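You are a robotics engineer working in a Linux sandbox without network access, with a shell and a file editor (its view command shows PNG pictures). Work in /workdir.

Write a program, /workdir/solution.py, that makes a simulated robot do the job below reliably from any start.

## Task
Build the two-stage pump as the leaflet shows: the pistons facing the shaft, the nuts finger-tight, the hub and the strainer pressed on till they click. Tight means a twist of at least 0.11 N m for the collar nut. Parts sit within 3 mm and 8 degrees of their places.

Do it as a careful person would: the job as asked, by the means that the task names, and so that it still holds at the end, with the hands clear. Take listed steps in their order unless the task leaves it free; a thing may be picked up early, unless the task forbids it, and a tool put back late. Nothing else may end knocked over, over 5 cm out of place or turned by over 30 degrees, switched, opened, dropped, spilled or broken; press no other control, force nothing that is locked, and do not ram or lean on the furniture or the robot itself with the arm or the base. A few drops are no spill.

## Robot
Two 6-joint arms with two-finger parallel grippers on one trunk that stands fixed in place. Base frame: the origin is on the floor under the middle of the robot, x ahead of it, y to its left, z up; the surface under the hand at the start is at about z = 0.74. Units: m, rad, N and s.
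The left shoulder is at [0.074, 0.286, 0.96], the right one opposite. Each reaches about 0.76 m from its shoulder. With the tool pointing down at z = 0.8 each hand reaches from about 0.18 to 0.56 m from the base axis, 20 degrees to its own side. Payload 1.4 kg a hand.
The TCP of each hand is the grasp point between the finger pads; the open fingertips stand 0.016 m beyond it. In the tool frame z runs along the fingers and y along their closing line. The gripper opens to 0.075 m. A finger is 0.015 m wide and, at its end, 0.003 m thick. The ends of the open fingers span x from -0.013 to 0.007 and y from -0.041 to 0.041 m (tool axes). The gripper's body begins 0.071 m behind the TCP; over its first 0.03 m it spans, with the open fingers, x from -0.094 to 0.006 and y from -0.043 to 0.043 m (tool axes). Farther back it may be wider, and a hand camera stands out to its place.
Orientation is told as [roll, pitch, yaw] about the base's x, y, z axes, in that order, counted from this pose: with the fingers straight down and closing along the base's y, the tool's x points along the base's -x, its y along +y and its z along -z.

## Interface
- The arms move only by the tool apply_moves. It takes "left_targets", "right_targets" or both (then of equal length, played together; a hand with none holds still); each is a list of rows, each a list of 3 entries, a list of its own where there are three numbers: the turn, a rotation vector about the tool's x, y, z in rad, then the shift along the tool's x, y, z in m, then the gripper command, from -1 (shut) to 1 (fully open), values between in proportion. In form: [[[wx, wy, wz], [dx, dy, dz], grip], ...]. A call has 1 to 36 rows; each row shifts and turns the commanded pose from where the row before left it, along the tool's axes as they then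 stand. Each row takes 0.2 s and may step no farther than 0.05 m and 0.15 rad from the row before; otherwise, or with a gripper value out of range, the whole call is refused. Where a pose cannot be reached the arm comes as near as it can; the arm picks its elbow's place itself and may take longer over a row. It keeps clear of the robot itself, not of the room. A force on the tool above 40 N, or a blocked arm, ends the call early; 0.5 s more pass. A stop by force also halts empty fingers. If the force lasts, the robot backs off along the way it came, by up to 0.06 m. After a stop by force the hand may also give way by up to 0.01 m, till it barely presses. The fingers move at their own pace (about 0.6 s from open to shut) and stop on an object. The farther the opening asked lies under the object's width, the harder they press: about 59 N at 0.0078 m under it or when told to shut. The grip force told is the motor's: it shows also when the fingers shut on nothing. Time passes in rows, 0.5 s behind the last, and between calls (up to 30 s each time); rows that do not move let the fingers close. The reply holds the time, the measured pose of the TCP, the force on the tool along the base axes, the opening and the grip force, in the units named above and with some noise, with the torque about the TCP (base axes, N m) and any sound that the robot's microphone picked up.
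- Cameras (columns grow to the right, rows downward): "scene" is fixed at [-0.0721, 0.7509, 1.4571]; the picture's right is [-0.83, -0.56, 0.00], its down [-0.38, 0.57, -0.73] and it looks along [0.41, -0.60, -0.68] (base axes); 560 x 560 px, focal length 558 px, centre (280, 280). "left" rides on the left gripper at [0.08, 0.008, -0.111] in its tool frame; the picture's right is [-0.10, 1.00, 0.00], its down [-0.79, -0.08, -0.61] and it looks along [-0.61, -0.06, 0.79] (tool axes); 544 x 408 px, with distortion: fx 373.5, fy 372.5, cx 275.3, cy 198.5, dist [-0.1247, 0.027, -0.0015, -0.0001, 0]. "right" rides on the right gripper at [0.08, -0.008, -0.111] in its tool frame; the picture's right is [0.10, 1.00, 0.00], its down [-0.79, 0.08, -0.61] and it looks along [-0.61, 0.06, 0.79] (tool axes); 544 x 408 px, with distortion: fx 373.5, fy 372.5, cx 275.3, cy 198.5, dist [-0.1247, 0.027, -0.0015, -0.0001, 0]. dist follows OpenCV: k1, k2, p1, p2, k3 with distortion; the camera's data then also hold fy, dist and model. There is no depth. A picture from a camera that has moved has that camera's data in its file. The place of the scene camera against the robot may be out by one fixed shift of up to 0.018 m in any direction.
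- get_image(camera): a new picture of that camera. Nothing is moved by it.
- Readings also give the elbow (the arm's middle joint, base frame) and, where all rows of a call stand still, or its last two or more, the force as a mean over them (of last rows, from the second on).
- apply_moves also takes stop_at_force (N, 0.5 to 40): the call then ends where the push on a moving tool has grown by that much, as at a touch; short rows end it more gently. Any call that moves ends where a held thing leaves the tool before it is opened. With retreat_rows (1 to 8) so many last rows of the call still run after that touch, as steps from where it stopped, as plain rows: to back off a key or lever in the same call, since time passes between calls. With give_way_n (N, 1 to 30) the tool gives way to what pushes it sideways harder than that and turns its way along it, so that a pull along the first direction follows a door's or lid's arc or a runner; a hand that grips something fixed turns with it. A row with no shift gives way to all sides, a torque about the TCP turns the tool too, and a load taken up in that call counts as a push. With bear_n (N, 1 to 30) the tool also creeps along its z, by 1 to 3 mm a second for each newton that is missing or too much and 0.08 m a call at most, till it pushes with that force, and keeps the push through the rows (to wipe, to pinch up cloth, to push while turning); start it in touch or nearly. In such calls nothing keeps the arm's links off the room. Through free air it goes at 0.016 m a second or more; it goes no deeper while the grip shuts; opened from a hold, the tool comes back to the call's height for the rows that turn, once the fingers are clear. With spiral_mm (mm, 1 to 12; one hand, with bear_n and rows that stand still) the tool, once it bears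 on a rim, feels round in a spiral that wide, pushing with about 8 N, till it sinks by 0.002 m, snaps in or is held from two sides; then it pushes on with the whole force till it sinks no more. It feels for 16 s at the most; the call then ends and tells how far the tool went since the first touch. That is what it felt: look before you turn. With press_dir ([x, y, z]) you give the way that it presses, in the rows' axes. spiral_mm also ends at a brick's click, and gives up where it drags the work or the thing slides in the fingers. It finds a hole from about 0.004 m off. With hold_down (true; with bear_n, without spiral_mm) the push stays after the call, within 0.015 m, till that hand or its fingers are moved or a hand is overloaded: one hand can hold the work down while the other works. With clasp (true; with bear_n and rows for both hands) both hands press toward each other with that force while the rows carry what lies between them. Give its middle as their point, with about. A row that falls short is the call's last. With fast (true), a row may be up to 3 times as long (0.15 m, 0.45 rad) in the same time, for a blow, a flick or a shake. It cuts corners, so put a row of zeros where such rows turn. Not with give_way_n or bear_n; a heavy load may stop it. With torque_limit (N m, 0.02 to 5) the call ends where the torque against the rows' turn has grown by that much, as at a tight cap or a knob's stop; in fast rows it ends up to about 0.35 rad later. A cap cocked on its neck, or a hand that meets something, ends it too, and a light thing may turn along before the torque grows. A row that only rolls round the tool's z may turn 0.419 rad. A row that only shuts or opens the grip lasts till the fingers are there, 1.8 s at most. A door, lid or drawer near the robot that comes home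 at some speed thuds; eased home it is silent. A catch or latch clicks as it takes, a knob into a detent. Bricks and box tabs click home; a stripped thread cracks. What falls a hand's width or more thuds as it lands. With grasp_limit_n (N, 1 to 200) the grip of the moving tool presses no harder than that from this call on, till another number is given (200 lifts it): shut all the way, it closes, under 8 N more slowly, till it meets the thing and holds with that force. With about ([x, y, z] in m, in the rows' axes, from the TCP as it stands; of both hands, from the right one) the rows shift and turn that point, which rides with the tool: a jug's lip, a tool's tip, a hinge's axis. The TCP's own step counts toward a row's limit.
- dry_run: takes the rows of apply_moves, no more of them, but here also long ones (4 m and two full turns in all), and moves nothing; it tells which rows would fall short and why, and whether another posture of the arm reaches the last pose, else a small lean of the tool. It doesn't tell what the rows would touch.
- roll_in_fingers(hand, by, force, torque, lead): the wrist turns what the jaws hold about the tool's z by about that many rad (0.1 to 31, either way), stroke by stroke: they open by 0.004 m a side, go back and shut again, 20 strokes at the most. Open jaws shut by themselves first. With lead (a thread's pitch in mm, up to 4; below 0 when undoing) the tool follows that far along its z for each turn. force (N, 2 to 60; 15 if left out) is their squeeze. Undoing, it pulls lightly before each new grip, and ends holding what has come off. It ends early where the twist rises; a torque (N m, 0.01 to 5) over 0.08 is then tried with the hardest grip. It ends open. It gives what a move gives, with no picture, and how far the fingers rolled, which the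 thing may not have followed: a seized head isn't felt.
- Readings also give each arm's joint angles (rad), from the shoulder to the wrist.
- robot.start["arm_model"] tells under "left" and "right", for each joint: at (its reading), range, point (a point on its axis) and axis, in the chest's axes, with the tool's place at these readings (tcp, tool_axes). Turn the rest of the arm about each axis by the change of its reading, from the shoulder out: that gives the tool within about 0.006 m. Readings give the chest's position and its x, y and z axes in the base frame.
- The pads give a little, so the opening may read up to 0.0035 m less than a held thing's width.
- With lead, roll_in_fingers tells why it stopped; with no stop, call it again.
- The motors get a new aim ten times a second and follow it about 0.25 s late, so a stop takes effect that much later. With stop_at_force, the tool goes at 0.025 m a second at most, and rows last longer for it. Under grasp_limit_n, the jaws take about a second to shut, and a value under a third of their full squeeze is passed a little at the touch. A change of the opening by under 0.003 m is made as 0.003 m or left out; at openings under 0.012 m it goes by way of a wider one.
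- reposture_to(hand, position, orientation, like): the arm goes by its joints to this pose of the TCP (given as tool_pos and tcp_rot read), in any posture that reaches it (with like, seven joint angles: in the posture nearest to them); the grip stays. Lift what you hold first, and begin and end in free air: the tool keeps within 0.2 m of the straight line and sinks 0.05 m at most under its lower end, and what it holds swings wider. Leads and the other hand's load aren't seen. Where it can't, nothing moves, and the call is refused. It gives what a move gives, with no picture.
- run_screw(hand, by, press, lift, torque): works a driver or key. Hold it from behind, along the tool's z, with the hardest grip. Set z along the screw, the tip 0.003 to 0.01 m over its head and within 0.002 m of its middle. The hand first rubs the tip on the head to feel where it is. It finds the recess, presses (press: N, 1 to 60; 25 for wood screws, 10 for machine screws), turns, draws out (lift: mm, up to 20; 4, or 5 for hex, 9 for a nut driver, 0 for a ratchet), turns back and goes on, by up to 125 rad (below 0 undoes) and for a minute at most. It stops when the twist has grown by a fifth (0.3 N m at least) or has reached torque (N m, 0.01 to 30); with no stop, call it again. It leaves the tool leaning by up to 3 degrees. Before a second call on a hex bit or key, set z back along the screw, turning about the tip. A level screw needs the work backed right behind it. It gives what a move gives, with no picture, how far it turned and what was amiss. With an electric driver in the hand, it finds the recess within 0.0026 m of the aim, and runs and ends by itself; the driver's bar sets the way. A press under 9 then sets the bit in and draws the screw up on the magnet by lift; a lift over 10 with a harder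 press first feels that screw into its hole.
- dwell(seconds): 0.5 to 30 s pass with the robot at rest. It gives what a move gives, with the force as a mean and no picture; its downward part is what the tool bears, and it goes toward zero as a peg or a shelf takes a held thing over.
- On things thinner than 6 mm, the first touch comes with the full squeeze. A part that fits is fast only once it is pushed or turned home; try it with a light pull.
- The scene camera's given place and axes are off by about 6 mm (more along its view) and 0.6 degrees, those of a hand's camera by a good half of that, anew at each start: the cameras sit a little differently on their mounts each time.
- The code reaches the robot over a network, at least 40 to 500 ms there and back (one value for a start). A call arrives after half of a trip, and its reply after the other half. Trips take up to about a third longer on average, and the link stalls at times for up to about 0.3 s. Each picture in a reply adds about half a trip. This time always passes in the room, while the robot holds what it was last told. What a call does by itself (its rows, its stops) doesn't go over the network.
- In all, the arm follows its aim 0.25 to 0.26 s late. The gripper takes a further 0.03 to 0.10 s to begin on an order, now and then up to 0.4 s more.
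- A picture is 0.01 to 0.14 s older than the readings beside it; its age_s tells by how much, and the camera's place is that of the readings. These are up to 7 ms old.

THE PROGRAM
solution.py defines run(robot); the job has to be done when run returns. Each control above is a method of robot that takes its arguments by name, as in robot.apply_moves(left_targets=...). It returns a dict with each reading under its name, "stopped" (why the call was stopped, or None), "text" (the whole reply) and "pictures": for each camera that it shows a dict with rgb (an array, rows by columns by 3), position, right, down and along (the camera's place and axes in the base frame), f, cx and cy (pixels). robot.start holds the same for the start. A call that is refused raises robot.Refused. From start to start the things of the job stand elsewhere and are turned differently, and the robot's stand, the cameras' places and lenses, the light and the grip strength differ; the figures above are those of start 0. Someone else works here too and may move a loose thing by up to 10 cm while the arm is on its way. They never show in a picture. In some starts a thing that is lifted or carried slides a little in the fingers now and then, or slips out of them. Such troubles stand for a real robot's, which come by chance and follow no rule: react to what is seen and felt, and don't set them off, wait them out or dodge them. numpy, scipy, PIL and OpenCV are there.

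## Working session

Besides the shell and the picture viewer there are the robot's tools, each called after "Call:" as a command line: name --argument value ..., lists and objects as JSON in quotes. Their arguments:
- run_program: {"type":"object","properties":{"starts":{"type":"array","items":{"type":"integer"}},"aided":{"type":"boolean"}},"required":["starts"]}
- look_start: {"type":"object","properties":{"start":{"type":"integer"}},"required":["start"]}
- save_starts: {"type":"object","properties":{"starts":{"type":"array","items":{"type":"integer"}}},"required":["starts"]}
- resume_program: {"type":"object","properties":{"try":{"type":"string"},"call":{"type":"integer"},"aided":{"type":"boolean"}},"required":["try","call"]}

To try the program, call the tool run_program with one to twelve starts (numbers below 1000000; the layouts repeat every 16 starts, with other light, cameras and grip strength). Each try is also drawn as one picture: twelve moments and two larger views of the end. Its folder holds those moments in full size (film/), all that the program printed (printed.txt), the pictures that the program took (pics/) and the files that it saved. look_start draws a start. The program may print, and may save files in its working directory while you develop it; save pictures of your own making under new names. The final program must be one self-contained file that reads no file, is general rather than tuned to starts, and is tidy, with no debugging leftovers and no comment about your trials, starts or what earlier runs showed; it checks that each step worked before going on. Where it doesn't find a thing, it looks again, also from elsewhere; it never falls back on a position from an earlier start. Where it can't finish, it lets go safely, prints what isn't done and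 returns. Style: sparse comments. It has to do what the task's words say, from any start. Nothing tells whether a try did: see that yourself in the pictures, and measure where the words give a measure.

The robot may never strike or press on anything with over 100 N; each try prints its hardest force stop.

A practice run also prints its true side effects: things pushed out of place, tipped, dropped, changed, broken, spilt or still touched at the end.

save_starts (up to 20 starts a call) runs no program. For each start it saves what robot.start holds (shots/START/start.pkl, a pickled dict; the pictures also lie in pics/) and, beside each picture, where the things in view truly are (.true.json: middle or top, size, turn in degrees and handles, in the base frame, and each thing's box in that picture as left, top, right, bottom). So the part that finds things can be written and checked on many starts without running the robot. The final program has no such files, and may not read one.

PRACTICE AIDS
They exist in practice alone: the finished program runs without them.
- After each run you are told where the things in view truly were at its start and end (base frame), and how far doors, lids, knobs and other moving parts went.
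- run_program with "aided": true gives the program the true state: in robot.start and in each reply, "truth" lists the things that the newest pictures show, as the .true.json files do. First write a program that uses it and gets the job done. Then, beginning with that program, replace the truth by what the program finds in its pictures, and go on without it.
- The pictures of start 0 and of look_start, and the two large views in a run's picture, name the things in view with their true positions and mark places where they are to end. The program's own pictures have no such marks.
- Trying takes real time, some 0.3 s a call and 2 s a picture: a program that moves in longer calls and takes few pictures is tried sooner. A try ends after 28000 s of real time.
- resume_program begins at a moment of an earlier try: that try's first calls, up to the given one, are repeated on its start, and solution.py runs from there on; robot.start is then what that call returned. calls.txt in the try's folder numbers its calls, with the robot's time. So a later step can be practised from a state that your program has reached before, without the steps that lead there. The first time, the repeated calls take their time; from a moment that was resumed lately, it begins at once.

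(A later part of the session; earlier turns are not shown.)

```bash
cd /workdir && cat src/55_detect.py dev/dbg.py dev/vv.py; sed -n 60,90p runs/026_start12/mycalls.txt | cut -c1-260
```

```text
# ---------------------------------------------------------------- finding parts in a picture

EDGE_SAMPLES, TINT_SAMPLES, TILE = 56, 12, 24
SHIFTS = np.mgrid[-12:13:2, -12:13:2].reshape(2, -1).T


def spaced(weights, count):
    total = np.cumsum(weights)
    return np.searchsorted(total, (np.arange(count) + 0.5) * total[-1] / count)


@functools.cache
def looks(kind, rest, elevation):
    """Poses of a resting part at many turns, with the edges and tints that a camera on the -x side sees of each."""
    shape, pose = kind.shape, kind.rests[rest]
    period = 2 * math.pi if rest else 0 if kind is PLATE else kind.period
    step = 0.0055 if period < math.pi else 0.004 if (kind, rest) == (SHAFT, 1) else 0.008
    count = int(period * max(shape.radius, 0.02) / step) + 1
    rows = []
    for yaw in np.arange(count) * period / count:
        placed = flat(yaw=yaw) @ pose
        middle = carry(placed, shape.middle)
        eye = carry(inv(placed), middle + 0.27 * rot(Y * elevation * DEG) @ -X)
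        edges = shape.outline(eye)
        length = norm(np.cross(shape.tangents[edges], unit(eye - shape.points[edges])))
        edges = edges[spaced(shape.weights[edges] ** 2 * length, EDGE_SAMPLES)]
        tints = shape.true_colours(eye, placed[2, :3])
        tints = tints if len(tints) else np.array([0])
        tints = tints[spaced(np.bincount(shape.patches[tints])[shape.patches[tints]] ** -0.7, TINT_SAMPLES)]
        points = carry(placed, np.vstack([shape.points[edges], shape.spots[tints]])) - middle
        rows.append((shifted(placed, -middle), middle[2], points, shape.tangents[edges] @ placed[:3, :3].T,
                     shape.colours[tints]))
    return [np.array(column) for column in zip(*rows)]


def glare(kind, lying):
    """A lying shaft mirrors the mat, so less of its outline shows."""
    return 0.06 * bool(kind is SHAFT and lying)


def unexplained(view, known):
    """The picture's layers without the edges of the known solids."""
    layers = view.layers()
    marks = np.zeros((8, *layers.shape[1:]), np.uint8)
    for shape, pose in known:
        _, _, pixels, normals, _ = view.edges(shape, pose)
        marks[layer_of(normals), pixels[:, 1].round().astype(int), pixels[:, 0].round().astype(int)] = 1
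    marks = np.array([cv2.dilate(mark, np.ones((7, 7))) for mark in marks]) > 0
    marks = marks | np.roll(marks, 1, 0) | np.roll(marks, -1, 0)
    layers[:8][marks] = np.minimum(layers[:8][marks], 0.15)
    layers[8:] -= 1
    return layers


def suspects(view, wanted, known, area, level=TABLE):
    """Rough poses about that level, with scores, at which the wanted (kind, rest) pairs match the picture."""
    view = view.shrunk(min(1.0, (view.pose[2, 3] - level) / 0.26))
    layers, eye, border = unexplained(view, known), view.pose[:3, 3], 16
    busy = cv2.blur((layers[:8].max(0) > 0.6).astype(np.float32), (2 * TILE, 2 * TILE)) > 0.05
    layers = np.pad(layers.astype(np.float32), ((0, 0), (border, border), (border, border)))
    strides = np.array([1, layers.shape[2]])
    weights = np.r_[np.full(EDGE_SAMPLES, 1 / EDGE_SAMPLES), np.full(TINT_SAMPLES, 0.3 / TINT_SAMPLES)].astype(np.float32)
    tiles = np.mgrid[TILE // 2:busy.shape[1]:TILE, TILE // 2:busy.shape[0]:TILE].reshape(2, -1).T
    tiles = tiles[busy[tiles[:, 1], tiles[:, 0]]]
    spots, found = view.on_level(tiles, level + 0.012), []
    for tile, spot in zip(tiles, spots):
        ray = unit(spot - eye)
        if norm(spot - eye) > 0.43 or not area(spot):
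            continue
        bearing = flat(yaw=math.atan2(ray[1], ray[0]))
        sets = [looks(kind, rest, 8 * round(math.asin(-ray[2]) / DEG / 8)) for kind, rest in wanted]
        poses, heights, points, tangents, tints = (np.concatenate(column) for column in zip(*sets))
        heights = heights + level + 0.003
        points = carry(bearing, points) + (eye + ray * ((heights - eye[2]) / ray[2])[:, None])[:, None]
        pixels, normals, _ = view.normals(points[:, :EDGE_SAMPLES], carry(bearing, tangents))
        pixels = np.concatenate([pixels, view.pixels(points[:, EDGE_SAMPLES:])], 1)
        seen = view.shows(pixels, 0)
        cells = np.round(pixels + border).astype(int) @ strides + np.c_[layer_of(normals), tints] * layers[0].size
        cells = np.where(seen, cells, 0)
        scores = np.einsum("ij,ijk->ik", weights * seen, layers.take(cells[..., None] + SHIFTS @ strides, mode="clip"))
        scores /= np.maximum(seen @ weights / weights.sum(), 0.7)[:, None]
        first = 0
        for (kind, rest), one in zip(wanted, sets):
            own = scores[first:first + len(one[0])]
            k, shift = np.unravel_index(own.argmax(), own.shape)
            if own[k, shift] > 0.38 - glare(kind, rest):
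                middle = view.on_level(tile + SHIFTS[shift], heights[first + k])[0]
                found.append((own[k, shift], kind, rest, shifted(bearing @ poses[first + k], middle)))
            first += len(own)
    kept = []
    for suspect in sorted(found, key=lambda row: -row[0]):
        score, kind, rest, pose = suspect
        middle = carry(pose, kind.shape.middle)
        near = [other for other in kept if norm(carry(other[3], other[1].shape.middle) - middle) < 0.014]
        odd = rest >= kind.usual
        if odd and (sum(other[2] >= other[1].usual for other in kept) > 11 or sum(other[1] is kind for other in near) > 3):
            continue
        if not any(other[1:3] == (kind, rest) or other[0] > score + 0.15 for other in near):
            kept.append(suspect)
    return kept


def tint_match(view, kind, pose, others):
    """How well the part's coloured faces show their colours; the worst face counts most."""
    shape = kind.shape
    index = shape.true_colours(carry(inv(pose), view.pose[:3, 3]), pose[2, :3])
    index = index[view.clear(carry(pose, shape.spots[index] + shape.spot_normals[index] * 1.5 * MM), others)]
    columns, rows = view.pixels(carry(pose, shape.spots[index])).T.round().astype(int)
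    shown = view.tints[shape.colours[index] - WARM, rows % view.rgb.shape[0], columns % view.rgb.shape[1]]
    patches = shape.patches[index]
    return min([(shown[patches == patch].sum() + 3) / ((patches == patch).sum() + 3) for patch in set(patches)] + [1])


def refit(view, kind, pose, others, spread):
    """Fits a resting part whose place is known to about `spread` mm."""
    about = frame(carry(pose, kind.shape.middle))
    far = 2.6 * spread * MM * view.focal[0] / norm(about[:3, 3] - view.pose[:3, 3])
    reaches = [reach for reach in (12, 7, 4) if reach < far] + [3, 2]
    if tilt_of(pose) < LEVEL:
        sigma = sizes((spread, spread, 2), (0, 0, 6 if kind.period and kind is not PLATE else 0))
        return Fit([(view, kind.shape, pose, others)], about, sigma, reaches)
    sigma, best = sizes((spread, spread, 3), 6), None
    for spin in turns(72 if kind is SHAFT else 360):
        fit = Fit([(view, kind.shape, pose @ flat(yaw=spin), others)], about, sigma, [max(reaches[0], 6), *reaches[1:]])
        fit.move = fit.move @ pose @ flat(yaw=spin) @ inv(pose)
        best = fit if best is None or fit.quality > best.quality else best
    for _ in range(2 if best.quality > 0.22 else 0):
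        fit = best_fit([(view, kind.shape, best.move @ pose, others)], about, sigma, (4, 3, 2), scatter(sizes(1.5, 3), 7))
        gain, fit.move = fit.quality - best.quality, fit.move @ best.move
        best = fit
        if gain < 0.03:
            break
    return best


def spin_scores(view, marks, poses, others):
    """How much of the marks is seen in the picture, for each of their poses."""
    scores = []
    for pose in poses:
        _, _, pixels, normals, weight = view.edges(marks, pose, others)
        offsets, strength = view.crossings(pixels, normals, 2) if len(weight) else (np.zeros((0, 1)), 0)
        scores.append(weight @ ((strength * np.exp(-0.5 * offsets ** 2)).max(1) - 0.15))
    return np.array(scores)


def spin_plate(view, part, others):
    """Turns the port plate's model till its holes lie on those in the pictures."""
    yaws, level = np.arange(120) * 3 * DEG, part.pose @ flat(yaw=-yaw_of(part.pose))
    boss = [(PLATE_BOSS, part.pose)]
    part.spins = 0.7 * part.spins + spin_scores(view, PLATE_HOLES, [level @ flat(yaw=yaw) for yaw in yaws], others + boss)
    part.pose = level @ flat(yaw=yaws[part.spins.argmax()])
    part.pose = Fit([(view, PLATE_HOLES, part.pose, others + boss)], part.pose, sizes(0, (0, 0, 2)), (3, 2)).move @ part.pose


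def candidates(view, scene):
    """Kinds and rough poses for the loose parts in a picture."""
    kinds = [kind for kind in KINDS if len(scene.fitted(kind)) < kind.count]
    astray = [(kind, rest) for kind in kinds if kind in scene.astray for rest in range(len(kind.rests))]
    found = suspects(view, [(kind, rest) for kind in kinds for rest in range(kind.usual)], scene.fixed(), scene.in_reach)
    if astray:
        known = scene.solids([part for part in scene.loose() if part.kind in scene.astray and not (part.upright and part.belief > 3)])
        found += suspects(view, astray, known, scene.in_reach)
        for level in TABLE + np.array([0.045, 0.08]):
            found += suspects(view, astray, known, lambda spot: scene.floor.grown(15)[scene.floor.cells(spot)] > level - 0.02, level)
    for _, kind, _, rough in found:
        yield kind, rough
        if kind is PISTON and tilt_of(rough) < LEVEL or kind is STRAINER and abs(rough[2, 2]) < 0.1:
            yield kind, turned(rough, Z * math.pi, carry(rough, X * -1.5 * MM if kind is PISTON else kind.shape.middle))


def sightings(view, scene):
    """The loose parts that a picture shows, the surest first."""
    known, found, eye, floor_for = scene.fixed(), [], view.pose[:3, 3], functools.cache(scene.floor_for)
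    for kind, rough in candidates(view, scene):
        for placed in scene.footings(kind, rough, eye, floor_for(kind)):
            fit = refit(view, kind, placed, known, 2)
            part = Part(kind, fit.move @ placed)
            part.lift, part.range = fit.state[2], norm(part.middle - eye)
            match = min(fit.quality, fit.weakest + 0.12) + glare(kind, tilt_of(placed) > 1)
            part.belief = (match - 0.25) * math.sqrt(min(fit.count, 500)) / 5
            if tilt_of(placed) > LEVEL:
                part.belief *= 0.9 * (not part.upright)
            if part.belief > 0.25:
                part.belief *= min(1, 1.4 * tint_match(view, kind, part.pose, known)) ** 2
                found += [part] * bool(part.belief > 0.25)
    kept = []
    for part in sorted(found, key=lambda part: -part.belief):
        cloud = carry(part.pose, part.kind.cloud)
        outlines = [cv2.convexHull(view.pixels(carry(other.pose, other.kind.shape.hull)).astype(np.float32))
                    for other in kept if other.kind is not BOARD or part.kind is BOARD or part.middle[2] < TABLE + 0.02]
        samples = view.pixels(cloud[::max(1, len(cloud) // 40)]).tolist()
        if np.mean([any(cv2.pointPolygonTest(outline, sample, False) > 0 for outline in outlines) for sample in samples]) < 0.45:
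            kept.append(part)
    return kept


def take_stock(view, scene, close=False):
    """Updates the loose parts by a picture; a close one is trusted over what was known. Returns those it shows."""
    seen, shifts = [], []
    for new in sightings(view, scene):
        new.pose = shifted(new.pose, -Z * new.lift * new.upright)
        twins = [part for part in scene.guesses if part.kind is new.kind and part not in seen and not part.fitted
                 and norm(part.middle - new.middle) < 0.018 and part.pose[:3, 2] @ new.pose[:3, 2] > 0.9
                 and part.upright == new.upright]
        part = twins[0] if twins else new
        if twins:
            shifts.append(new.middle - part.middle)
            if new.range < part.range or close and new.range < 0.3:
                spin = yaw_of(inv(new.pose) @ part.pose) * new.upright
                rest = wrap(spin, part.kind.period) if part.kind.period and part.kind is not PLATE else 0
                part.pose = new.pose @ flat(yaw=spin - rest)
                part.range = new.range
            part.belief, part.lift = min(part.belief + new.belief, 5), new.lift
        else:
            scene.guesses.append(new)
        if part.kind is PLATE:
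            new.spins = part.spins
            spin_plate(view, new, scene.fixed())
            part.spins, part.pose = new.spins, part.pose @ flat(yaw=yaw_of(inv(part.pose) @ new.pose))
        seen.append(part)
    for part in [part for part in scene.guesses if not part.fitted and part not in seen]:
        if close and shifts and norm(part.middle - view.tool[:3, 3]) < 0.16 and not scene.by_pump(part):
            part.pose = shifted(part.pose, np.median(shifts, 0) * [1, 1, 0])
        others = scene.solids([part] + [other for other in scene.parts if other not in seen and not other.fitted
                                        and norm(other.middle - part.middle) < 0.02])
        if norm(part.middle - view.pose[:3, 3]) < 0.36 and view.clear(carry(part.pose, part.kind.crown), others).mean() > 0.85:
            if refit(view, part.kind, part.pose, others, 3).quality < 0.35 - glare(part.kind, not part.upright):
                part.belief = part.belief * 0.4 - 0.3
    scene.sort_out()
    return seen
import os, pickle, time, io, sys
np.set_printoptions(precision=2,suppress=True,linewidth=220)
class Rec:
    def __init__(s,robot,n=0): s.robot=robot; s.start=robot.start; s.n=n; s.Refused=robot.Refused; s.last=robot.start; s.seen=None; s.cpu=time.process_time(); globals().update(CALLS=open('mycalls.txt','w'),LOG=open('log.txt','w'))
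    def __getattr__(s,name):
        f=getattr(s.robot,name)
        def call(**kw):
            t0=time.time(); c0=time.process_time(); r=f(**kw); s.n+=1
            rows=kw.get('left_targets') or kw.get('right_targets') or []; side='left' if 'left_targets' in kw else 'right'
            extra=[l[:200] for l in r.get('text','').split('\n') if not l.startswith(('time','left_','right_','chest','left joints','right joints','stops so far'))] if name!='get_image' else ''
            CALLS.write(f"{s.n} {name} {side if rows else ''} rows {len(rows)} {({k:v for k,v in kw.items() if 'targets' not in k})} cpu {c0-s.cpu:.2f} wall {time.time()-t0:.2f} sim {r.get('time_s',0)-s.last['time_s'] if 'time_s' in r else 0:.1f} | {r.get(side+'_tool_pos')} {r.get(side+'_wrist_force')} {r.get(side+'_wrist_torque')} op {r.get(side+'_opening')} | {r.get('stopped') or ''} {extra or ''}\n"); CALLS.flush(); s.cpu=time.process_time()
            if 'time_s' in r: s.last=r
            if 'truth' in r and r['truth']: s.seen=r['truth']
            return r
        return call
REC=LOG=None; T0=time.time(); SHOWN=[0]
def fmt(a):
    if isinstance(a,(float,np.floating)): return '%.3g'%a
    if isinstance(a,np.ndarray): return '['+' '.join(('%.1f' if np.abs(a).max()>1.5 else '%.3f')%v for v in a.ravel())+']'
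    if isinstance(a,list): return ' '.join(fmt(v) for v in a)
    return str(a)
def note(*a): print(f'{REC.n if REC else 0:4d}',*[fmt(v) for v in a],flush=True,file=LOG)
def sounds(arm):
    return [l[:160] for l in arm.reply['text'].split('\n') if not l.startswith(('time','left_','right_','chest','left joints','right joints','stopped in','stops so'))]
def show(view,tag,sights):
    if REC is None: return
    os.makedirs('v',exist_ok=True); SHOWN[0]+=1
    px=[view.edges(*s[1:])[2] for s in sights]
    pickle.dump(dict(rgb=view.rgb,px=px,tag=tag,n=REC.n,pose=view.pose,tool=view.tool,side=view.arm.side,opening=view.opening,mount=view.arm.mount,
       truth=getattr(REC,'seen',None),solids=[(name_of(s[1]),s[2]) for s in sights],others=[(name_of(o[0]),o[1]) for o in sights[0][3]],
       cam=dict(focal=view.focal,centre=view.centre,dist=view.dist),pump=JOB.scene.pump),open(f'v/{REC.n:04d}_{SHOWN[0]:04d}_{tag}.pkl','wb'))
def named():
    d={'HOUSING':HOUSING}
    for k in KINDS: d['K:'+k.name]=k; d['S:'+k.name]=k.shape
    for n,v in globals().items():
        if isinstance(v,Shape): d[n]=v
    return d
def name_of(o): return next((n for n,v in named().items() if v is o),'?')
def save_state(job,tag):
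    keep=job.mishaps; job.mishaps=None
    try: save_state_(job,tag)
    finally: job.mishaps=keep
def save_state_(job,tag):
    ids={id(v):n for n,v in named().items()}; ids[id(REC)]='REC'
    for n,v in globals().items():
        if isinstance(v,type) and v.__module__==Job.__module__: ids[id(v)]='C:'+n
    class P(pickle.Pickler):
        def persistent_id(s,o): return ids.get(id(o))
        def reducer_override(s,o):
            if id(type(o)) in ids: return (object.__new__,(type(o),),{k:({} if k=='_grown' else None if k in('_slopes','_tints') else v) for k,v in o.__dict__.items()})
            return NotImplemented
    P(open(f'state_{tag}.pkl','wb')).dump((REC.n,job)); note('STATE',tag,'real %.0f s'%(time.time()-T0),'sim',REC.last['time_s'])
def load_state(path):
    d=named(); d['REC']=REC
    class U(pickle.Unpickler):
        def persistent_load(s,n): return globals()[n[2:]] if n.startswith('C:') else d[n]
    REC.n,job=U(open(path,'rb')).load(); return job
def truth_parts(T):
    out=[]
    for t in T:
        k=[k for k in KINDS if k.name==t['name']][0]; yaw=(t['yaw']+(90 if k in(PLATE,CARRIER) else 0))*DEG
        R=rot(Z*yaw) if t['tilt']<45 else rot(Z*(yaw+math.pi/2))@rot(Y*t['tilt']*DEG)
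        out.append(Part(k,frame(np.array(t['centre'])-R@k.shape.middle,R)))
        if t['tilt']<45: out[-1].pose[2,3]=t['foot_top_z'][0]
    return out

def dbg_lead(arm):
    if REC: CALLS.write('      lead %s\n'%fmt(gaps(arm.command[None],arm.reading[None])[0]*1e3))

def dbg_start(job):
    global REC,JOB
    REC=Rec(job.arms[0].robot)
    if RESUME:
        job=load_state(RESUME); job.done=getattr(job,'done',len(job.scene.fitted()))
        for a in job.arms: a.__dict__.setdefault('heard',''); a.__dict__.setdefault('failures',[])
        job.scene.ground=Scene().ground; job.scene.__dict__.setdefault('astray',set()); job.placed=None; job.mishaps=(Trouble,REC.Refused)
    for a in job.arms: a.robot=REC
    JOB=job; return job

def dbg_build(self):
    if self.scene.pump is None:
        self.survey.calibrate(); save_state(self,"cal")
    if self.survey.views:
        self.survey.find_parts()
        note([(p.kind.name, round(float(p.belief), 1)) for p in self.scene.parts]); save_state(self,"survey")
    for part in list(self.planner.shut_in()) if self.done==0 else ():
        note("GATHER",part.kind.name); self.persist(self.gather,part)
    for kind in STEPS[self.done:]:
        self.persist(self.step,kind); save_state(self,str(self.done))
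Job.build=dbg_build
import sys; sys.path.insert(0,'/workdir/dev')
from dl import *
# usage: vv.py RUN[_start] name-substrings... [-r radius] [-n cols] [-s scale] [-c] (clean too)
a=sys.argv[1:]; opt={'-r':0,'-n':3,'-s':0}
clean='-c' in a; a=[x for x in a if x!='-c']
for k in opt:
    if k in a: i=a.index(k); opt[k]=float(a[i+1]); del a[i:i+2]
d=sorted(glob.glob('/workdir/runs/%s*'%(a[0] if '_' in a[0] else '%03d_'%int(a[0]))))[0]
fs=[f for p in a[1:] for f in sorted(glob.glob(d+'/v/*')) if (('%04d_'%int(p.split(':')[0]) in f.split('/')[-1][:5] and p.partition(':')[2] in f) if p[0].isdigit() else p in f.split('/')[-1])]
ims=[]
for f in fs:
    v=pickle.load(open(f,'rb')); px=np.vstack(v['px']+[np.zeros((0,2))])
    if opt['-r']:
        r=opt['-r']; s=opt['-s'] or 210/r; c=(px.min(0)+px.max(0))/2 if len(px) else np.array([272,150]); im=crop(v['rgb'],c,r,s); q=(c+r-px)*s
    else:
        s=opt['-s'] or 1; im=cv2.resize(v['rgb'][:300],None,fx=s,fy=s,interpolation=cv2.INTER_CUBIC)[::-1,::-1].copy(); q=np.array(im.shape[1::-1])-1-((px+.5)*s-.5)
    if clean: ims.append(im.copy())
    for u in np.round(q).astype(int):
        if 0<=u[0]<im.shape[1] and 0<=u[1]<im.shape[0]: im[u[1]:u[1]+1+(s>2.5),u[0]:u[0]+1+(s>2.5)]=(255,255,0)
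    cv2.putText(im,f.split('/')[-1][:-4],(3,12),0,.4,(255,80,255),1); ims.append(im)
mont(ims,int(opt['-n']),'/workdir/tmp/v.png'); print(len(ims))
40 apply_moves right rows 15 {} cpu 0.13 wall 1.69 sim 4.0 | [0.4694, -0.0086, 0.8996] [-3.1, -0.9, -0.4] [-0.03, -0.02, -0.03] op 0.0 |  
      lead [-1.2 0.8 -0.0 6.1 8.2 11.8]
41 get_image  rows 0 {'camera': 'right'} cpu 0.00 wall 1.42 sim 0.0 | None None None op None |  
42 apply_moves right rows 16 {} cpu 0.12 wall 1.74 sim 4.3 | [0.415, -0.0258, 0.8896] [1.1, -0.7, 1.0] [0.04, 0.0, 0.0] op 0.0 |  
      lead [2.2 -0.3 -0.3 -6.4 -6.3 2.1]
43 get_image  rows 0 {'camera': 'right'} cpu 0.00 wall 1.12 sim 0.0 | None None None op None |  
44 apply_moves right rows 17 {} cpu 0.13 wall 1.82 sim 4.5 | [0.432, -0.1451, 0.9692] [1.9, 1.0, 0.1] [-0.02, 0.0, -0.03] op 0.0 |  
      lead [-1.4 -0.0 0.7 5.0 6.1 4.9]
45 get_image  rows 0 {'camera': 'right'} cpu 0.00 wall 0.98 sim 0.0 | None None None op None |  
46 apply_moves right rows 13 {} cpu 0.13 wall 1.29 sim 3.6 | [0.4846, -0.0341, 0.9002] [-1.2, -1.5, -0.7] [0.02, 0.0, -0.01] op 0.0 |  
      lead [1.1 -0.4 -1.9 -8.0 -3.0 -2.5]
47 get_image  rows 0 {'camera': 'right'} cpu 0.00 wall 0.85 sim 0.0 | None None None op None |  
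48 apply_moves right rows 17 {} cpu 0.13 wall 1.59 sim 4.5 | [0.4577, -0.0212, 0.8974] [-2.1, -1.7, -0.9] [0.01, -0.01, 0.0] op 0.0 |  
      lead [0.3 -1.4 0.1 -0.6 -0.1 -11.8]
49 get_image  rows 0 {'camera': 'right'} cpu 0.00 wall 1.03 sim 0.0 | None None None op None |  
50 apply_moves right rows 24 {} cpu 15.39 wall 7.74 sim 21.1 | [0.2259, -0.5204, 0.9602] [1.4, -1.0, 0.2] [-0.04, 0.03, -0.01] op 0.0 |  
      lead [1.9 0.4 -0.9 2.6 -8.2 -4.6]
51 apply_moves left rows 15 {} cpu 0.01 wall 1.58 sim 3.7 | [0.3372, 0.4678, 0.9085] [-1.5, -1.5, 0.2] [0.01, 0.05, 0.0] op 0.0 |  
      lead [2.5 1.1 -0.1 1.2 -5.4 4.7]
52 get_image  rows 0 {'camera': 'left'} cpu 0.00 wall 0.74 sim 0.0 | None None None op None |  
53 apply_moves left rows 27 {} cpu 0.47 wall 2.53 sim 6.9 | [0.4361, 0.4128, 0.9057] [-2.1, -0.4, -0.9] [0.03, -0.03, 0.0] op 0.0 |  
      lead [1.4 1.1 0.7 0.3 1.8 -5.1]
54 get_image  rows 0 {'camera': 'left'} cpu 0.00 wall 0.93 sim 0.0 | None None None op None |  
55 apply_moves left rows 27 {} cpu 1.13 wall 2.65 sim 7.5 | [0.4547, 0.3103, 0.9086] [0.8, 0.5, 0.4] [-0.02, -0.02, -0.04] op 0.0 |  
      lead [0.3 -0.7 1.2 1.2 -1.9 5.5]
56 get_image  rows 0 {'camera': 'left'} cpu 0.00 wall 0.93 sim 0.0 | None None None op None |  
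57 apply_moves left rows 14 {} cpu 1.32 wall 1.86 sim 5.0 | [0.2436, 0.2512, 0.9144] [1.4, 0.0, 0.3] [0.01, -0.01, 0.05] op 0.0 |  
      lead [-2.5 2.2 -0.1 4.6 5.8 -7.2]
58 get_image  rows 0 {'camera': 'left'} cpu 0.00 wall 0.70 sim 0.0 | None None None op None |  
59 apply_moves left rows 15 {} cpu 2.16 wall 2.12 sim 6.1 | [0.5071, 0.1934, 0.9074] [-2.0, 0.0, 0.0] [-0.01, 0.01, 0.03] op 0.0 |  
      lead [3.6 -1.5 -0.2 -5.4 -6.0 8.4]
```

```bash
cd /workdir && grep -A1 -E "^(68|69|7[0-9]|8[0-2]) " runs/026_start12/mycalls.txt | cut -c1-260; ls runs/026_start12/v | sed -n 1,80p | tr '\n' ' '; python dev/vv.py 026_start12 69:stock 71:part 82:stock 82:part -n 2
```

```text
68 apply_moves right rows 31 {} cpu 4.58 wall 3.81 sim 11.7 | [0.6509, -0.0168, 0.8344] [-3.9, -1.9, 0.7] [0.0, -0.01, 0.0] op 0.0551 |  
      lead [-1.9 1.4 -0.4 4.6 2.5 -2.6]
69 get_image  rows 0 {'camera': 'right'} cpu 0.00 wall 0.88 sim 0.0 | None None None op None |  
70 apply_moves right rows 4 {} cpu 0.42 wall 0.67 sim 2.1 | [0.6475, -0.0159, 0.8094] [1.0, -0.4, 0.1] [-0.04, 0.03, -0.01] op 0.0251 |  
      lead [-0.8 0.4 0.4 3.6 -3.9 1.8]
71 get_image  rows 0 {'camera': 'right'} cpu 0.00 wall 0.63 sim 0.0 | None None None op None |  
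72 apply_moves right rows 3 {'stop_at_force': 7} cpu 0.04 wall 0.69 sim 1.8 | [0.647, -0.0151, 0.7892] [3.7, 2.0, 1.3] [-0.06, 0.05, 0.05] op 0.0251 |  
      lead [-0.2 -0.1 1.0 -0.9 -1.4 7.7]
73 apply_moves right rows 1 {'stop_at_force': 7} cpu 0.00 wall 0.48 sim 1.0 | [0.6497, -0.0156, 0.791] [-4.7, -1.4, 0.3] [0.02, -0.03, -0.02] op 0.0251 |  
      lead [-2.3 -0.2 -0.2 -1.6 3.4 5.9]
74 apply_moves right rows 1 {'stop_at_force': 7} cpu 0.00 wall 0.38 sim 0.9 | [0.6455, -0.0164, 0.7864] [1.6, 0.4, -0.7] [0.02, -0.03, 0.03] op 0.0252 |  
      lead [0.4 0.6 3.6 1.4 -6.5 4.2]
75 apply_moves right rows 1 {'stop_at_force': 7} cpu 0.00 wall 0.44 sim 0.8 | [0.6467, -0.0163, 0.7893] [2.3, 0.9, 0.0] [0.01, 0.0, -0.01] op 0.0252 |  
      lead [0.7 1.1 3.1 1.7 -7.7 2.1]
76 apply_moves right rows 1 {'stop_at_force': 7} cpu 0.00 wall 0.44 sim 0.9 | [0.6475, -0.0155, 0.7907] [-2.1, -1.1, 0.0] [0.0, -0.03, 0.01] op 0.0251 |  
      lead [0.5 0.8 2.1 1.1 -6.6 -0.8]
77 apply_moves right rows 1 {} cpu 0.00 wall 0.52 sim 1.1 | [0.65, -0.0144, 0.7933] [-4.1, -1.3, 0.3] [0.01, 0.0, -0.02] op 0.0 |  
      lead [-2.0 -0.3 -0.5 -1.8 0.8 0.2]
78 apply_moves right rows 1 {} cpu 0.00 wall 0.51 sim 1.1 | [0.6481, -0.0149, 0.7901] [2.0, 1.0, -0.5] [-0.03, 0.0, -0.03] op 0.025 |  
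      lead [-0.0 0.2 2.7 0.5 -1.8 -0.5]
79 apply_moves right rows 2 {} cpu 0.04 wall 0.77 sim 1.1 | [0.6474, -0.0155, 0.813] [0.2, 0.2, -1.6] [-0.01, 0.0, 0.04] op 0.025 |  
      lead [0.6 0.8 4.0 0.2 0.2 0.1]
80 apply_moves right rows 36 {} cpu 1.07 wall 5.37 sim 8.9 | [0.6457, -0.0179, 0.8278] [5.0, 1.7, -0.1] [0.01, 0.02, -0.04] op 0.055 |  
      lead [1.7 0.9 4.3 2.7 -11.6 8.1]
81 apply_moves right rows 2 {} cpu 0.00 wall 1.13 sim 1.1 | [0.6455, -0.0178, 0.8275] [4.0, 2.2, -1.4] [-0.02, -0.02, 0.01] op 0.055 |  
      lead [1.9 0.8 4.6 2.7 -11.6 8.1]
82 get_image  rows 0 {'camera': 'right'} cpu 0.00 wall 0.91 sim 0.0 | None None None op None |  
83 apply_moves right rows 13 {} cpu 1.61 wall 2.47 sim 5.2 | [0.5058, -0.1089, 0.9089] [2.1, 0.6, -0.5] [0.04, -0.01, 0.0] op 0.055 |  
0049_0001_pump.pkl 0049_0002_pump.pkl 0049_0003_pump.pkl 0049_0004_pump.pkl 0049_0005_pump.pkl 0049_0006_pump.pkl 0049_0007_pump.pkl 0049_0008_pump.pkl 0052_0009_stock.pkl 0054_0010_stock.pkl 0056_0011_stock.pkl 0058_0012_stock.pkl 0060_0013_stock.pkl 0062_0014_stock.pkl 0065_0015_stock.pkl 0067_0016_stock.pkl 0069_0017_stock.pkl 0071_0018_part.pkl 0082_0019_stock.pkl 0082_0020_part.pkl 0084_0021_pump.pkl 0084_0022_stock.pkl 0086_0023_pump.pkl 0086_0024_stock.pkl 0088_0025_stock.pkl 0090_0026_pump.pkl 0090_0027_stock.pkl 0092_0028_stock.pkl 0094_0029_pump.pkl 0094_0030_stock.pkl 4
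```

View /workdir/tmp/v.png

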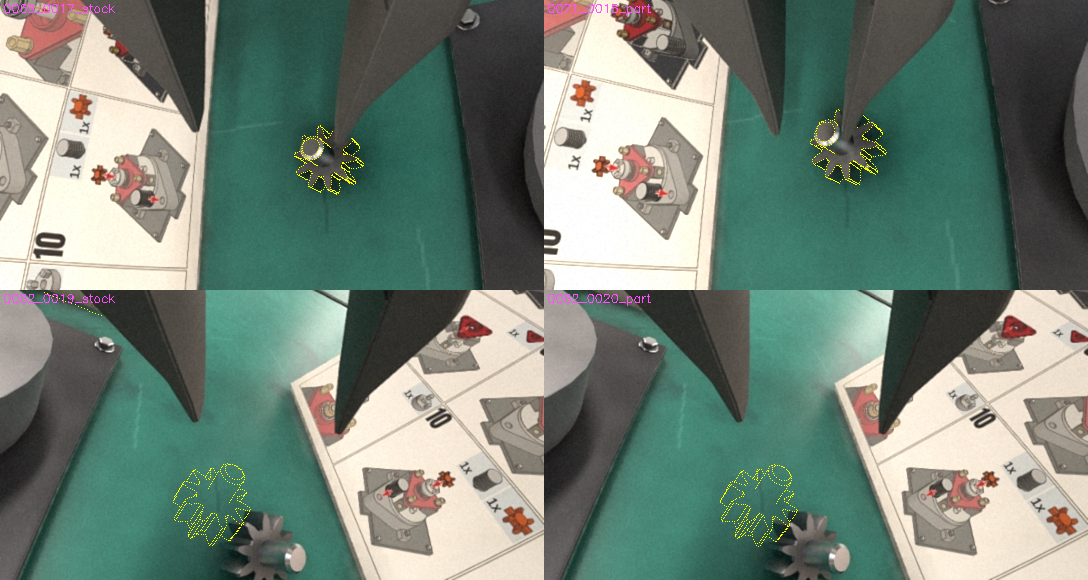

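```bash
cd /workdir && grep -vE "^ *[0-9]+   (pump|held|align|press|part|seen|fitted|pull|spun|throw|squash|home|down|spiral)" runs/026_start8/log.txt | cut -c1-220 | sed -n 18,100p; cat dev/t30.py | head -50; cat dev/t40.py
```

```text
  47 pump at [0.509 0.159 0.740 0.000 0.000 0.024] [-10.2 0.8 13.7 -38.7 17.3 -5.6 -13.9 9.2 -16.8 -6.5 0.0 0.3 3.2 3.3 -12.1 1.6 -0.6 -0.5 -0.1 0.8 2.3 0.6] [4.4 -3.8 -16.8 -60.9 -27.1 -10.7 -13.5 -9.4 -21.1 10.2 -0.0 -
  47 STATE cal real 69 s sim 94.1
  47 views 13 0.0196 0.0174
  70 ('gear board', 5.0) ('suction strainer', 5.0) ('eccentric bearing', 5.0) ('port plate', 4.9) ('piston element', 4.7) ('shaft bearing', 4.5) ('piston element', 4.4) ('idler gear', 3.8) ('coupling hub', 3.7) ('drive s
  70 STATE survey real 147 s sim 179
  70 GATHER collar nut
  70 collar nut left 7.79 False tool [25.1 0.0] [0.611 0.087 0.748] 14
  74 TROUBLE the collar nut isn't where it was
  75 collar nut left 9 False tool [25.1 0.0] [0.611 0.086 0.748] 14
  77 SEARCH collar nut [0.611 0.086 0.748]
  77 idler gear left 0.103 True tool [7.0 0.0] [0.349 0.012 0.761] 12
  85   closed 10.9 12 [-0.1 -0.1 -0.4 3.4 -1.1 1.0] [-2.4 1.4 1.3]
 106 STATE 1 real 195 s sim 234
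 107 drive shaft left 0.4 True tool [7.0 -0.0] [0.304 0.348 0.790] 15
 118   closed 14.3 15 [0.199 0.373 -0.429 0.655 0.220 -0.850] [-0.500 0.000 0.400]
 136 STATE 2 real 234 s sim 277
 136 port plate left 0.713 True tool [13.9 -0.0] [0.374 0.503 0.749] 37
 145   closed 36.7 37 [0.183 -0.151 0.225 1.087 0.563 0.351] [0.2 -0.1 2.2]
 161 STATE 3 real 268 s sim 315
 161 eccentric bearing left 7.82 False tool [-12.4 -26.0] [0.681 0.097 0.747] 16.9
 170   closed 11.2 16.9 [-0.1 -0.2 0.7 -3.1 -6.7 -2.8] [-1.6 -0.1 3.7]
 179 eccentric bearing left 0.382 True tool [13.9 -0.0] [0.380 0.460 0.747] 40
 190   closed 38.5 40 [-0.4 0.1 -0.9 1.4 -2.3 -0.9] [-0.800 0.600 0.500]
 209 STATE 4 real 341 s sim 380
 209 piston element left 0.838 True tool [13.9 -0.0] [0.430 -0.007 0.753] 24
 217   closed 23.9 24 [0.6 -0.1 -0.1 -1.3 2.0 -1.0] [1.1 -2.4 0.0]
 248 STATE 5 real 422 s sim 440
 248 piston element left 0.154 True tool [7.0 0.0] [0.327 0.108 0.753] 24
 257   closed 23.9 24 [-0.4 -0.2 0.4 0.9 -2.1 -0.7] [0.900 1.100 1.300]
 274 STATE 6 real 470 s sim 476
 274 piston element left 0.685 True tool [13.9 0.0] [0.310 -0.173 0.753] 24
 283   closed 23.9 24 [0.4 0.3 0.3 -0.4 4.8 -3.0] [-2.3 3.1 -0.7]
 304 STATE 7 real 533 s sim 517
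 304 bearing carrier left 7.51 False tool [-0.0 -31.2] [0.658 0.579 0.750] 9.06
 314   closed 6.5 9.06 [-1.6 -1.3 -0.2 7.3 -4.8 -6.1] [-2.1 -0.8 3.3]
 326 bearing carrier left 0.407 True tool [13.9 -0.0] [0.343 -0.059 0.749] 43
 333   closed 42.4 43 [-0.1 -0.2 0.5 3.9 4.6 3.9] [-2.1 1.4 3.3]
 352 STATE 8 real 642 s sim 585
 352 collar nut left 1.9 True tool [24.2 0.0] [0.542 0.010 0.748] 13
 363   closed 12 13 [-1.7 -0.2 -1.0 -2.0 -3.6 -4.3] [-1.400 0.500 -0.100]
 390 spanner left 1.58 120 pitch 24.2
 415   tight True 0.723
 415 STATE 9 real 823 s sim 709
 415 collar nut right 3.38 True tool [31.2 -0.0] [0.465 -0.248 0.748] 13
 429   closed 12 13 [1.7 -1.2 -0.4 -2.2 2.9 -1.2] [0.000 0.200 0.500]
 450 spanner left 0.477 180 pitch 6.98
 476   tight True 0.916
 476 STATE 10 real 972 s sim 836
 476 TROUBLE no way is found to take the collar nut
 476 TROUBLE no way is found to take the collar nut
 476 TROUBLE no way is found to take the collar nut
 476 TROUBLE no way is found to take the collar nut
 476 TROUBLE no way is found to take the collar nut
 476 TROUBLE no way is found to take the collar nut
from t20 import *
def desc(p,seat):
    g=p.part.pose@p.grasp.pose
    return '%s%.1f%s%d%s'%('' if p.part.kind is seat.kind else '('+p.part.kind.name+')',p.cost,p.arm.side[0],round(math.asin(-g[2,0])/DEG),'/%d'%round(math.asin(g[2,1])/DEG) if abs(g[2,1])>.05 else '')+('w%d'%(p.grasp.width*1e3) if p.grasp.width!=p.part.kind.grips[0].width else '')+('' if p.final else '>' if tilt_of(p.goal)<.1 else '~%d>'%(tilt_of(p.goal)/DEG))
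def mkjob(n):
    j=Job.__new__(Job); j.arms,j.scene=setup(n); j.planner=Planner(j.arms,j.scene); return j
if __name__=='__main__':
  for n in map(int,sys.argv[1:]):
    j=mkjob(n); sc,pl=j.scene,j.planner; t=time.time(); out=[]
    for q in list(pl.shut_in()):
        seat=j.seat(q.kind)
        try: p=pl.choose(seat,[q],False); out.append('EARLY '+q.kind.name+' '+desc(p,seat)); p.part.pose=p.goal; sc.sort_out()
        except Trouble: out.append('EARLY NONE '+q.kind.name)
    for kind in STEPS:
        seat=j.seat(kind); s=kind.name.split()[-1][:3]+' '
        for _ in range(4):
            try: p=pl.choose(seat,sc.loose(kind))
            except Trouble as e: s+='NONE' if sc.loose(kind) else '-'; q=(sc.loose(kind)+[Part(kind,0)])[0]; q.pose=seat.goals[0]; q.fitted=True; sc.guesses+=[q]*(q not in sc.guesses); sc.sort_out(); break
            s+=desc(p,seat); p.part.pose=p.goal; p.part.fitted=p.final; sc.sort_out()
            if p.final: break
        if '>' in s or 'NONE' in s or s.endswith('-') or p.cost>3: out.append(s)
    print(n,'%.0fs'%(time.time()-t),', '.join(out),flush=True)
from lib import *
d=glob.glob('/workdir/runs/%s*'%sys.argv[1])[0]; spot=np.array(eval(sys.argv[2])); ims=[]; last=-1
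for f in sorted(glob.glob(d+'/v/*')):
    n=int(f.split('/')[-1][:4])
    if n<int(sys.argv[3]) or n==last: continue
    v=pickle.load(open(f,'rb')); V=View.__new__(View); V.pose=v['pose']; V.__dict__.update(v['cam']); u=V.pixels(spot); z=((spot-v['pose'][:3,3])@v['pose'][:3,:3])[2]
    if 0<u[0]<544 and 0<u[1]<290 and z>0.05 and norm(spot-v['pose'][:3,3])<.6:
        last=n; im=crop(v['rgb'],u,110,1.3); cv2.putText(im,f.split('/')[-1][:9]+' %.2f'%norm(spot-v['pose'][:3,3]),(3,12),0,.4,(255,80,255),1); ims.append(im)
mont(ims[:10],5,'/workdir/tmp/v.png'); print(len(ims))
```

```bash
cd /workdir && sed -n '/GATHER/,/idler gear left/p' runs/026_start8/log.txt | cut -c1-200;  grep -E "^(7[0-9]) " runs/026_start8/mycalls.txt | cut -c1-200; python dev/vv.py 026_start8 72:stock 74:part 77:stock -n 3 -c; (cd dev; python t30.py 0 1 2 3 4 5 6 7 > ../tmp/p1.txt & python t30.py 8 9 10 11 12 13 14 15 > ../tmp/p2.txt; wait; cat ../tmp/p1.txt ../tmp/p2.txt)
```

```text
  70 GATHER collar nut
  70 collar nut left 7.79 False tool [25.1 0.0] [0.611 0.087 0.748] 14
  72   seen drive spider eccentric bearing shaft bearing collar nut collar nut [0.000 0.000 0.000 0.000 0.000 0.000]
  72   part 0.45 0.227 25.7 [-0.4 -1.1 0.1 -0.0 0.0 -6.6]
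  74   part 0.117 0.0118 32.4 [-1.5 -2.0 0.2 -0.0 0.0 5.9]
  74 TROUBLE the collar nut isn't where it was
  75 collar nut left 9 False tool [25.1 0.0] [0.611 0.086 0.748] 14
  77   seen drive spider eccentric bearing shaft bearing collar nut collar nut suction strainer [0.000 0.000 0.000 0.000 0.000 0.000]
  77 SEARCH collar nut [0.611 0.086 0.748]
  77 idler gear left 0.103 True tool [7.0 0.0] [0.349 0.012 0.761] 12
70 get_image  rows 0 {'camera': 'left'} cpu 0.00 wall 0.71 sim 0.0 | None None None op None |  
71 apply_moves left rows 21 {} cpu 3.03 wall 2.99 sim 8.2 | [0.5958, 0.0836, 0.8106] [2.6, -1.6, 0.4] [0.01, -0.04, 0.01] op 0.0525 |  
72 get_image  rows 0 {'camera': 'left'} cpu 0.00 wall 1.00 sim 0.0 | None None None op None |  
73 apply_moves left rows 5 {} cpu 2.27 wall 1.42 sim 4.3 | [0.5973, 0.0799, 0.7754] [0.1, 0.0, 0.4] [0.0, -0.02, 0.0] op 0.0226 |  
74 get_image  rows 0 {'camera': 'left'} cpu 0.00 wall 0.73 sim 0.0 | None None None op None |  
75 apply_moves left rows 1 {} cpu 0.05 wall 0.43 sim 1.3 | [0.5981, 0.0792, 0.7839] [-1.8, 0.4, -1.5] [0.03, -0.06, 0.0] op 0.0226 |  
76 apply_moves left rows 7 {} cpu 0.78 wall 1.11 sim 2.8 | [0.5959, 0.0815, 0.8085] [2.2, -1.7, -0.5] [0.0, 0.03, 0.02] op 0.0525 |  
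77 get_image  rows 0 {'camera': 'left'} cpu 0.00 wall 0.71 sim 0.0 | None None None op None |  
78 apply_moves left rows 16 {} cpu 1.07 wall 2.81 sim 5.3 | [0.3369, 0.0097, 0.8253] [1.6, -1.3, 0.0] [-0.04, 0.02, -0.02] op 0.0525 |  
79 get_image  rows 0 {'camera': 'left'} cpu 0.00 wall 1.26 sim 0.0 | None None None op None |  
6
0 9s ele 3.1l0, nut 5.0r40, spi 8.8l38w6>1.5l14
1 7s 
2 7s ele 3.6r33
3 7s ele 4.0l0w39>0.1l0
4 11s str 4.8r0/20w39>0.1r0
5 8s ele 3.1r0>0.2r0, ele -, nut -
6 12s ele 3.8r0>1.6l25, ele 3.1r0>0.7l14, nut 3.7r33, str 9.1l40>0.1l7, spi 3.4r33
7 10s EARLY collar nut 10.2r24/-20w16>, sha 3.1r25, pla 3.2l29, spi 9.5l38w6>2.1r20
8 19s EARLY eccentric bearing 6.9l24/-20w16>, EARLY collar nut 8.8l26w14>, car 6.7l0/-27w8>0.4l14, nut 2.6r0>0.5l7, bea 3.4r20>0.4l14, spa 3.1r0>0.7l14, spi 5.5l40
9 14s ele 2.5r0>0.1l0, nut 6.1r26w14>0.4l7, str 9.4r39/10>0.1l7
10 8s sha 3.2l33, ele 3.0r0>0.8l14, nut 3.2r33, nut 3.3r33, nut 9.4r46>0.7l14, spi 3.6r29
11 10s sha 9.6r34>0.1l7, spi 3.0r-12
12 18s gea 8.1r-12/-27w16>0.4r14, sha 18.4l4~90>8.9r34>0.9r20, bea 4.6r14w13>0.9r20, ele 3.8r-24, ele 3.8r29
13 7s ele 3.1l-12, spa 4.3r33
14 5s ele 3.4r29
15 11s gea 4.7l40, sha 19.3r4~98>9.7l34>0.4r14, ele 3.1r0>0.9r14, nut 6.3r-14w14>0.8r14
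```

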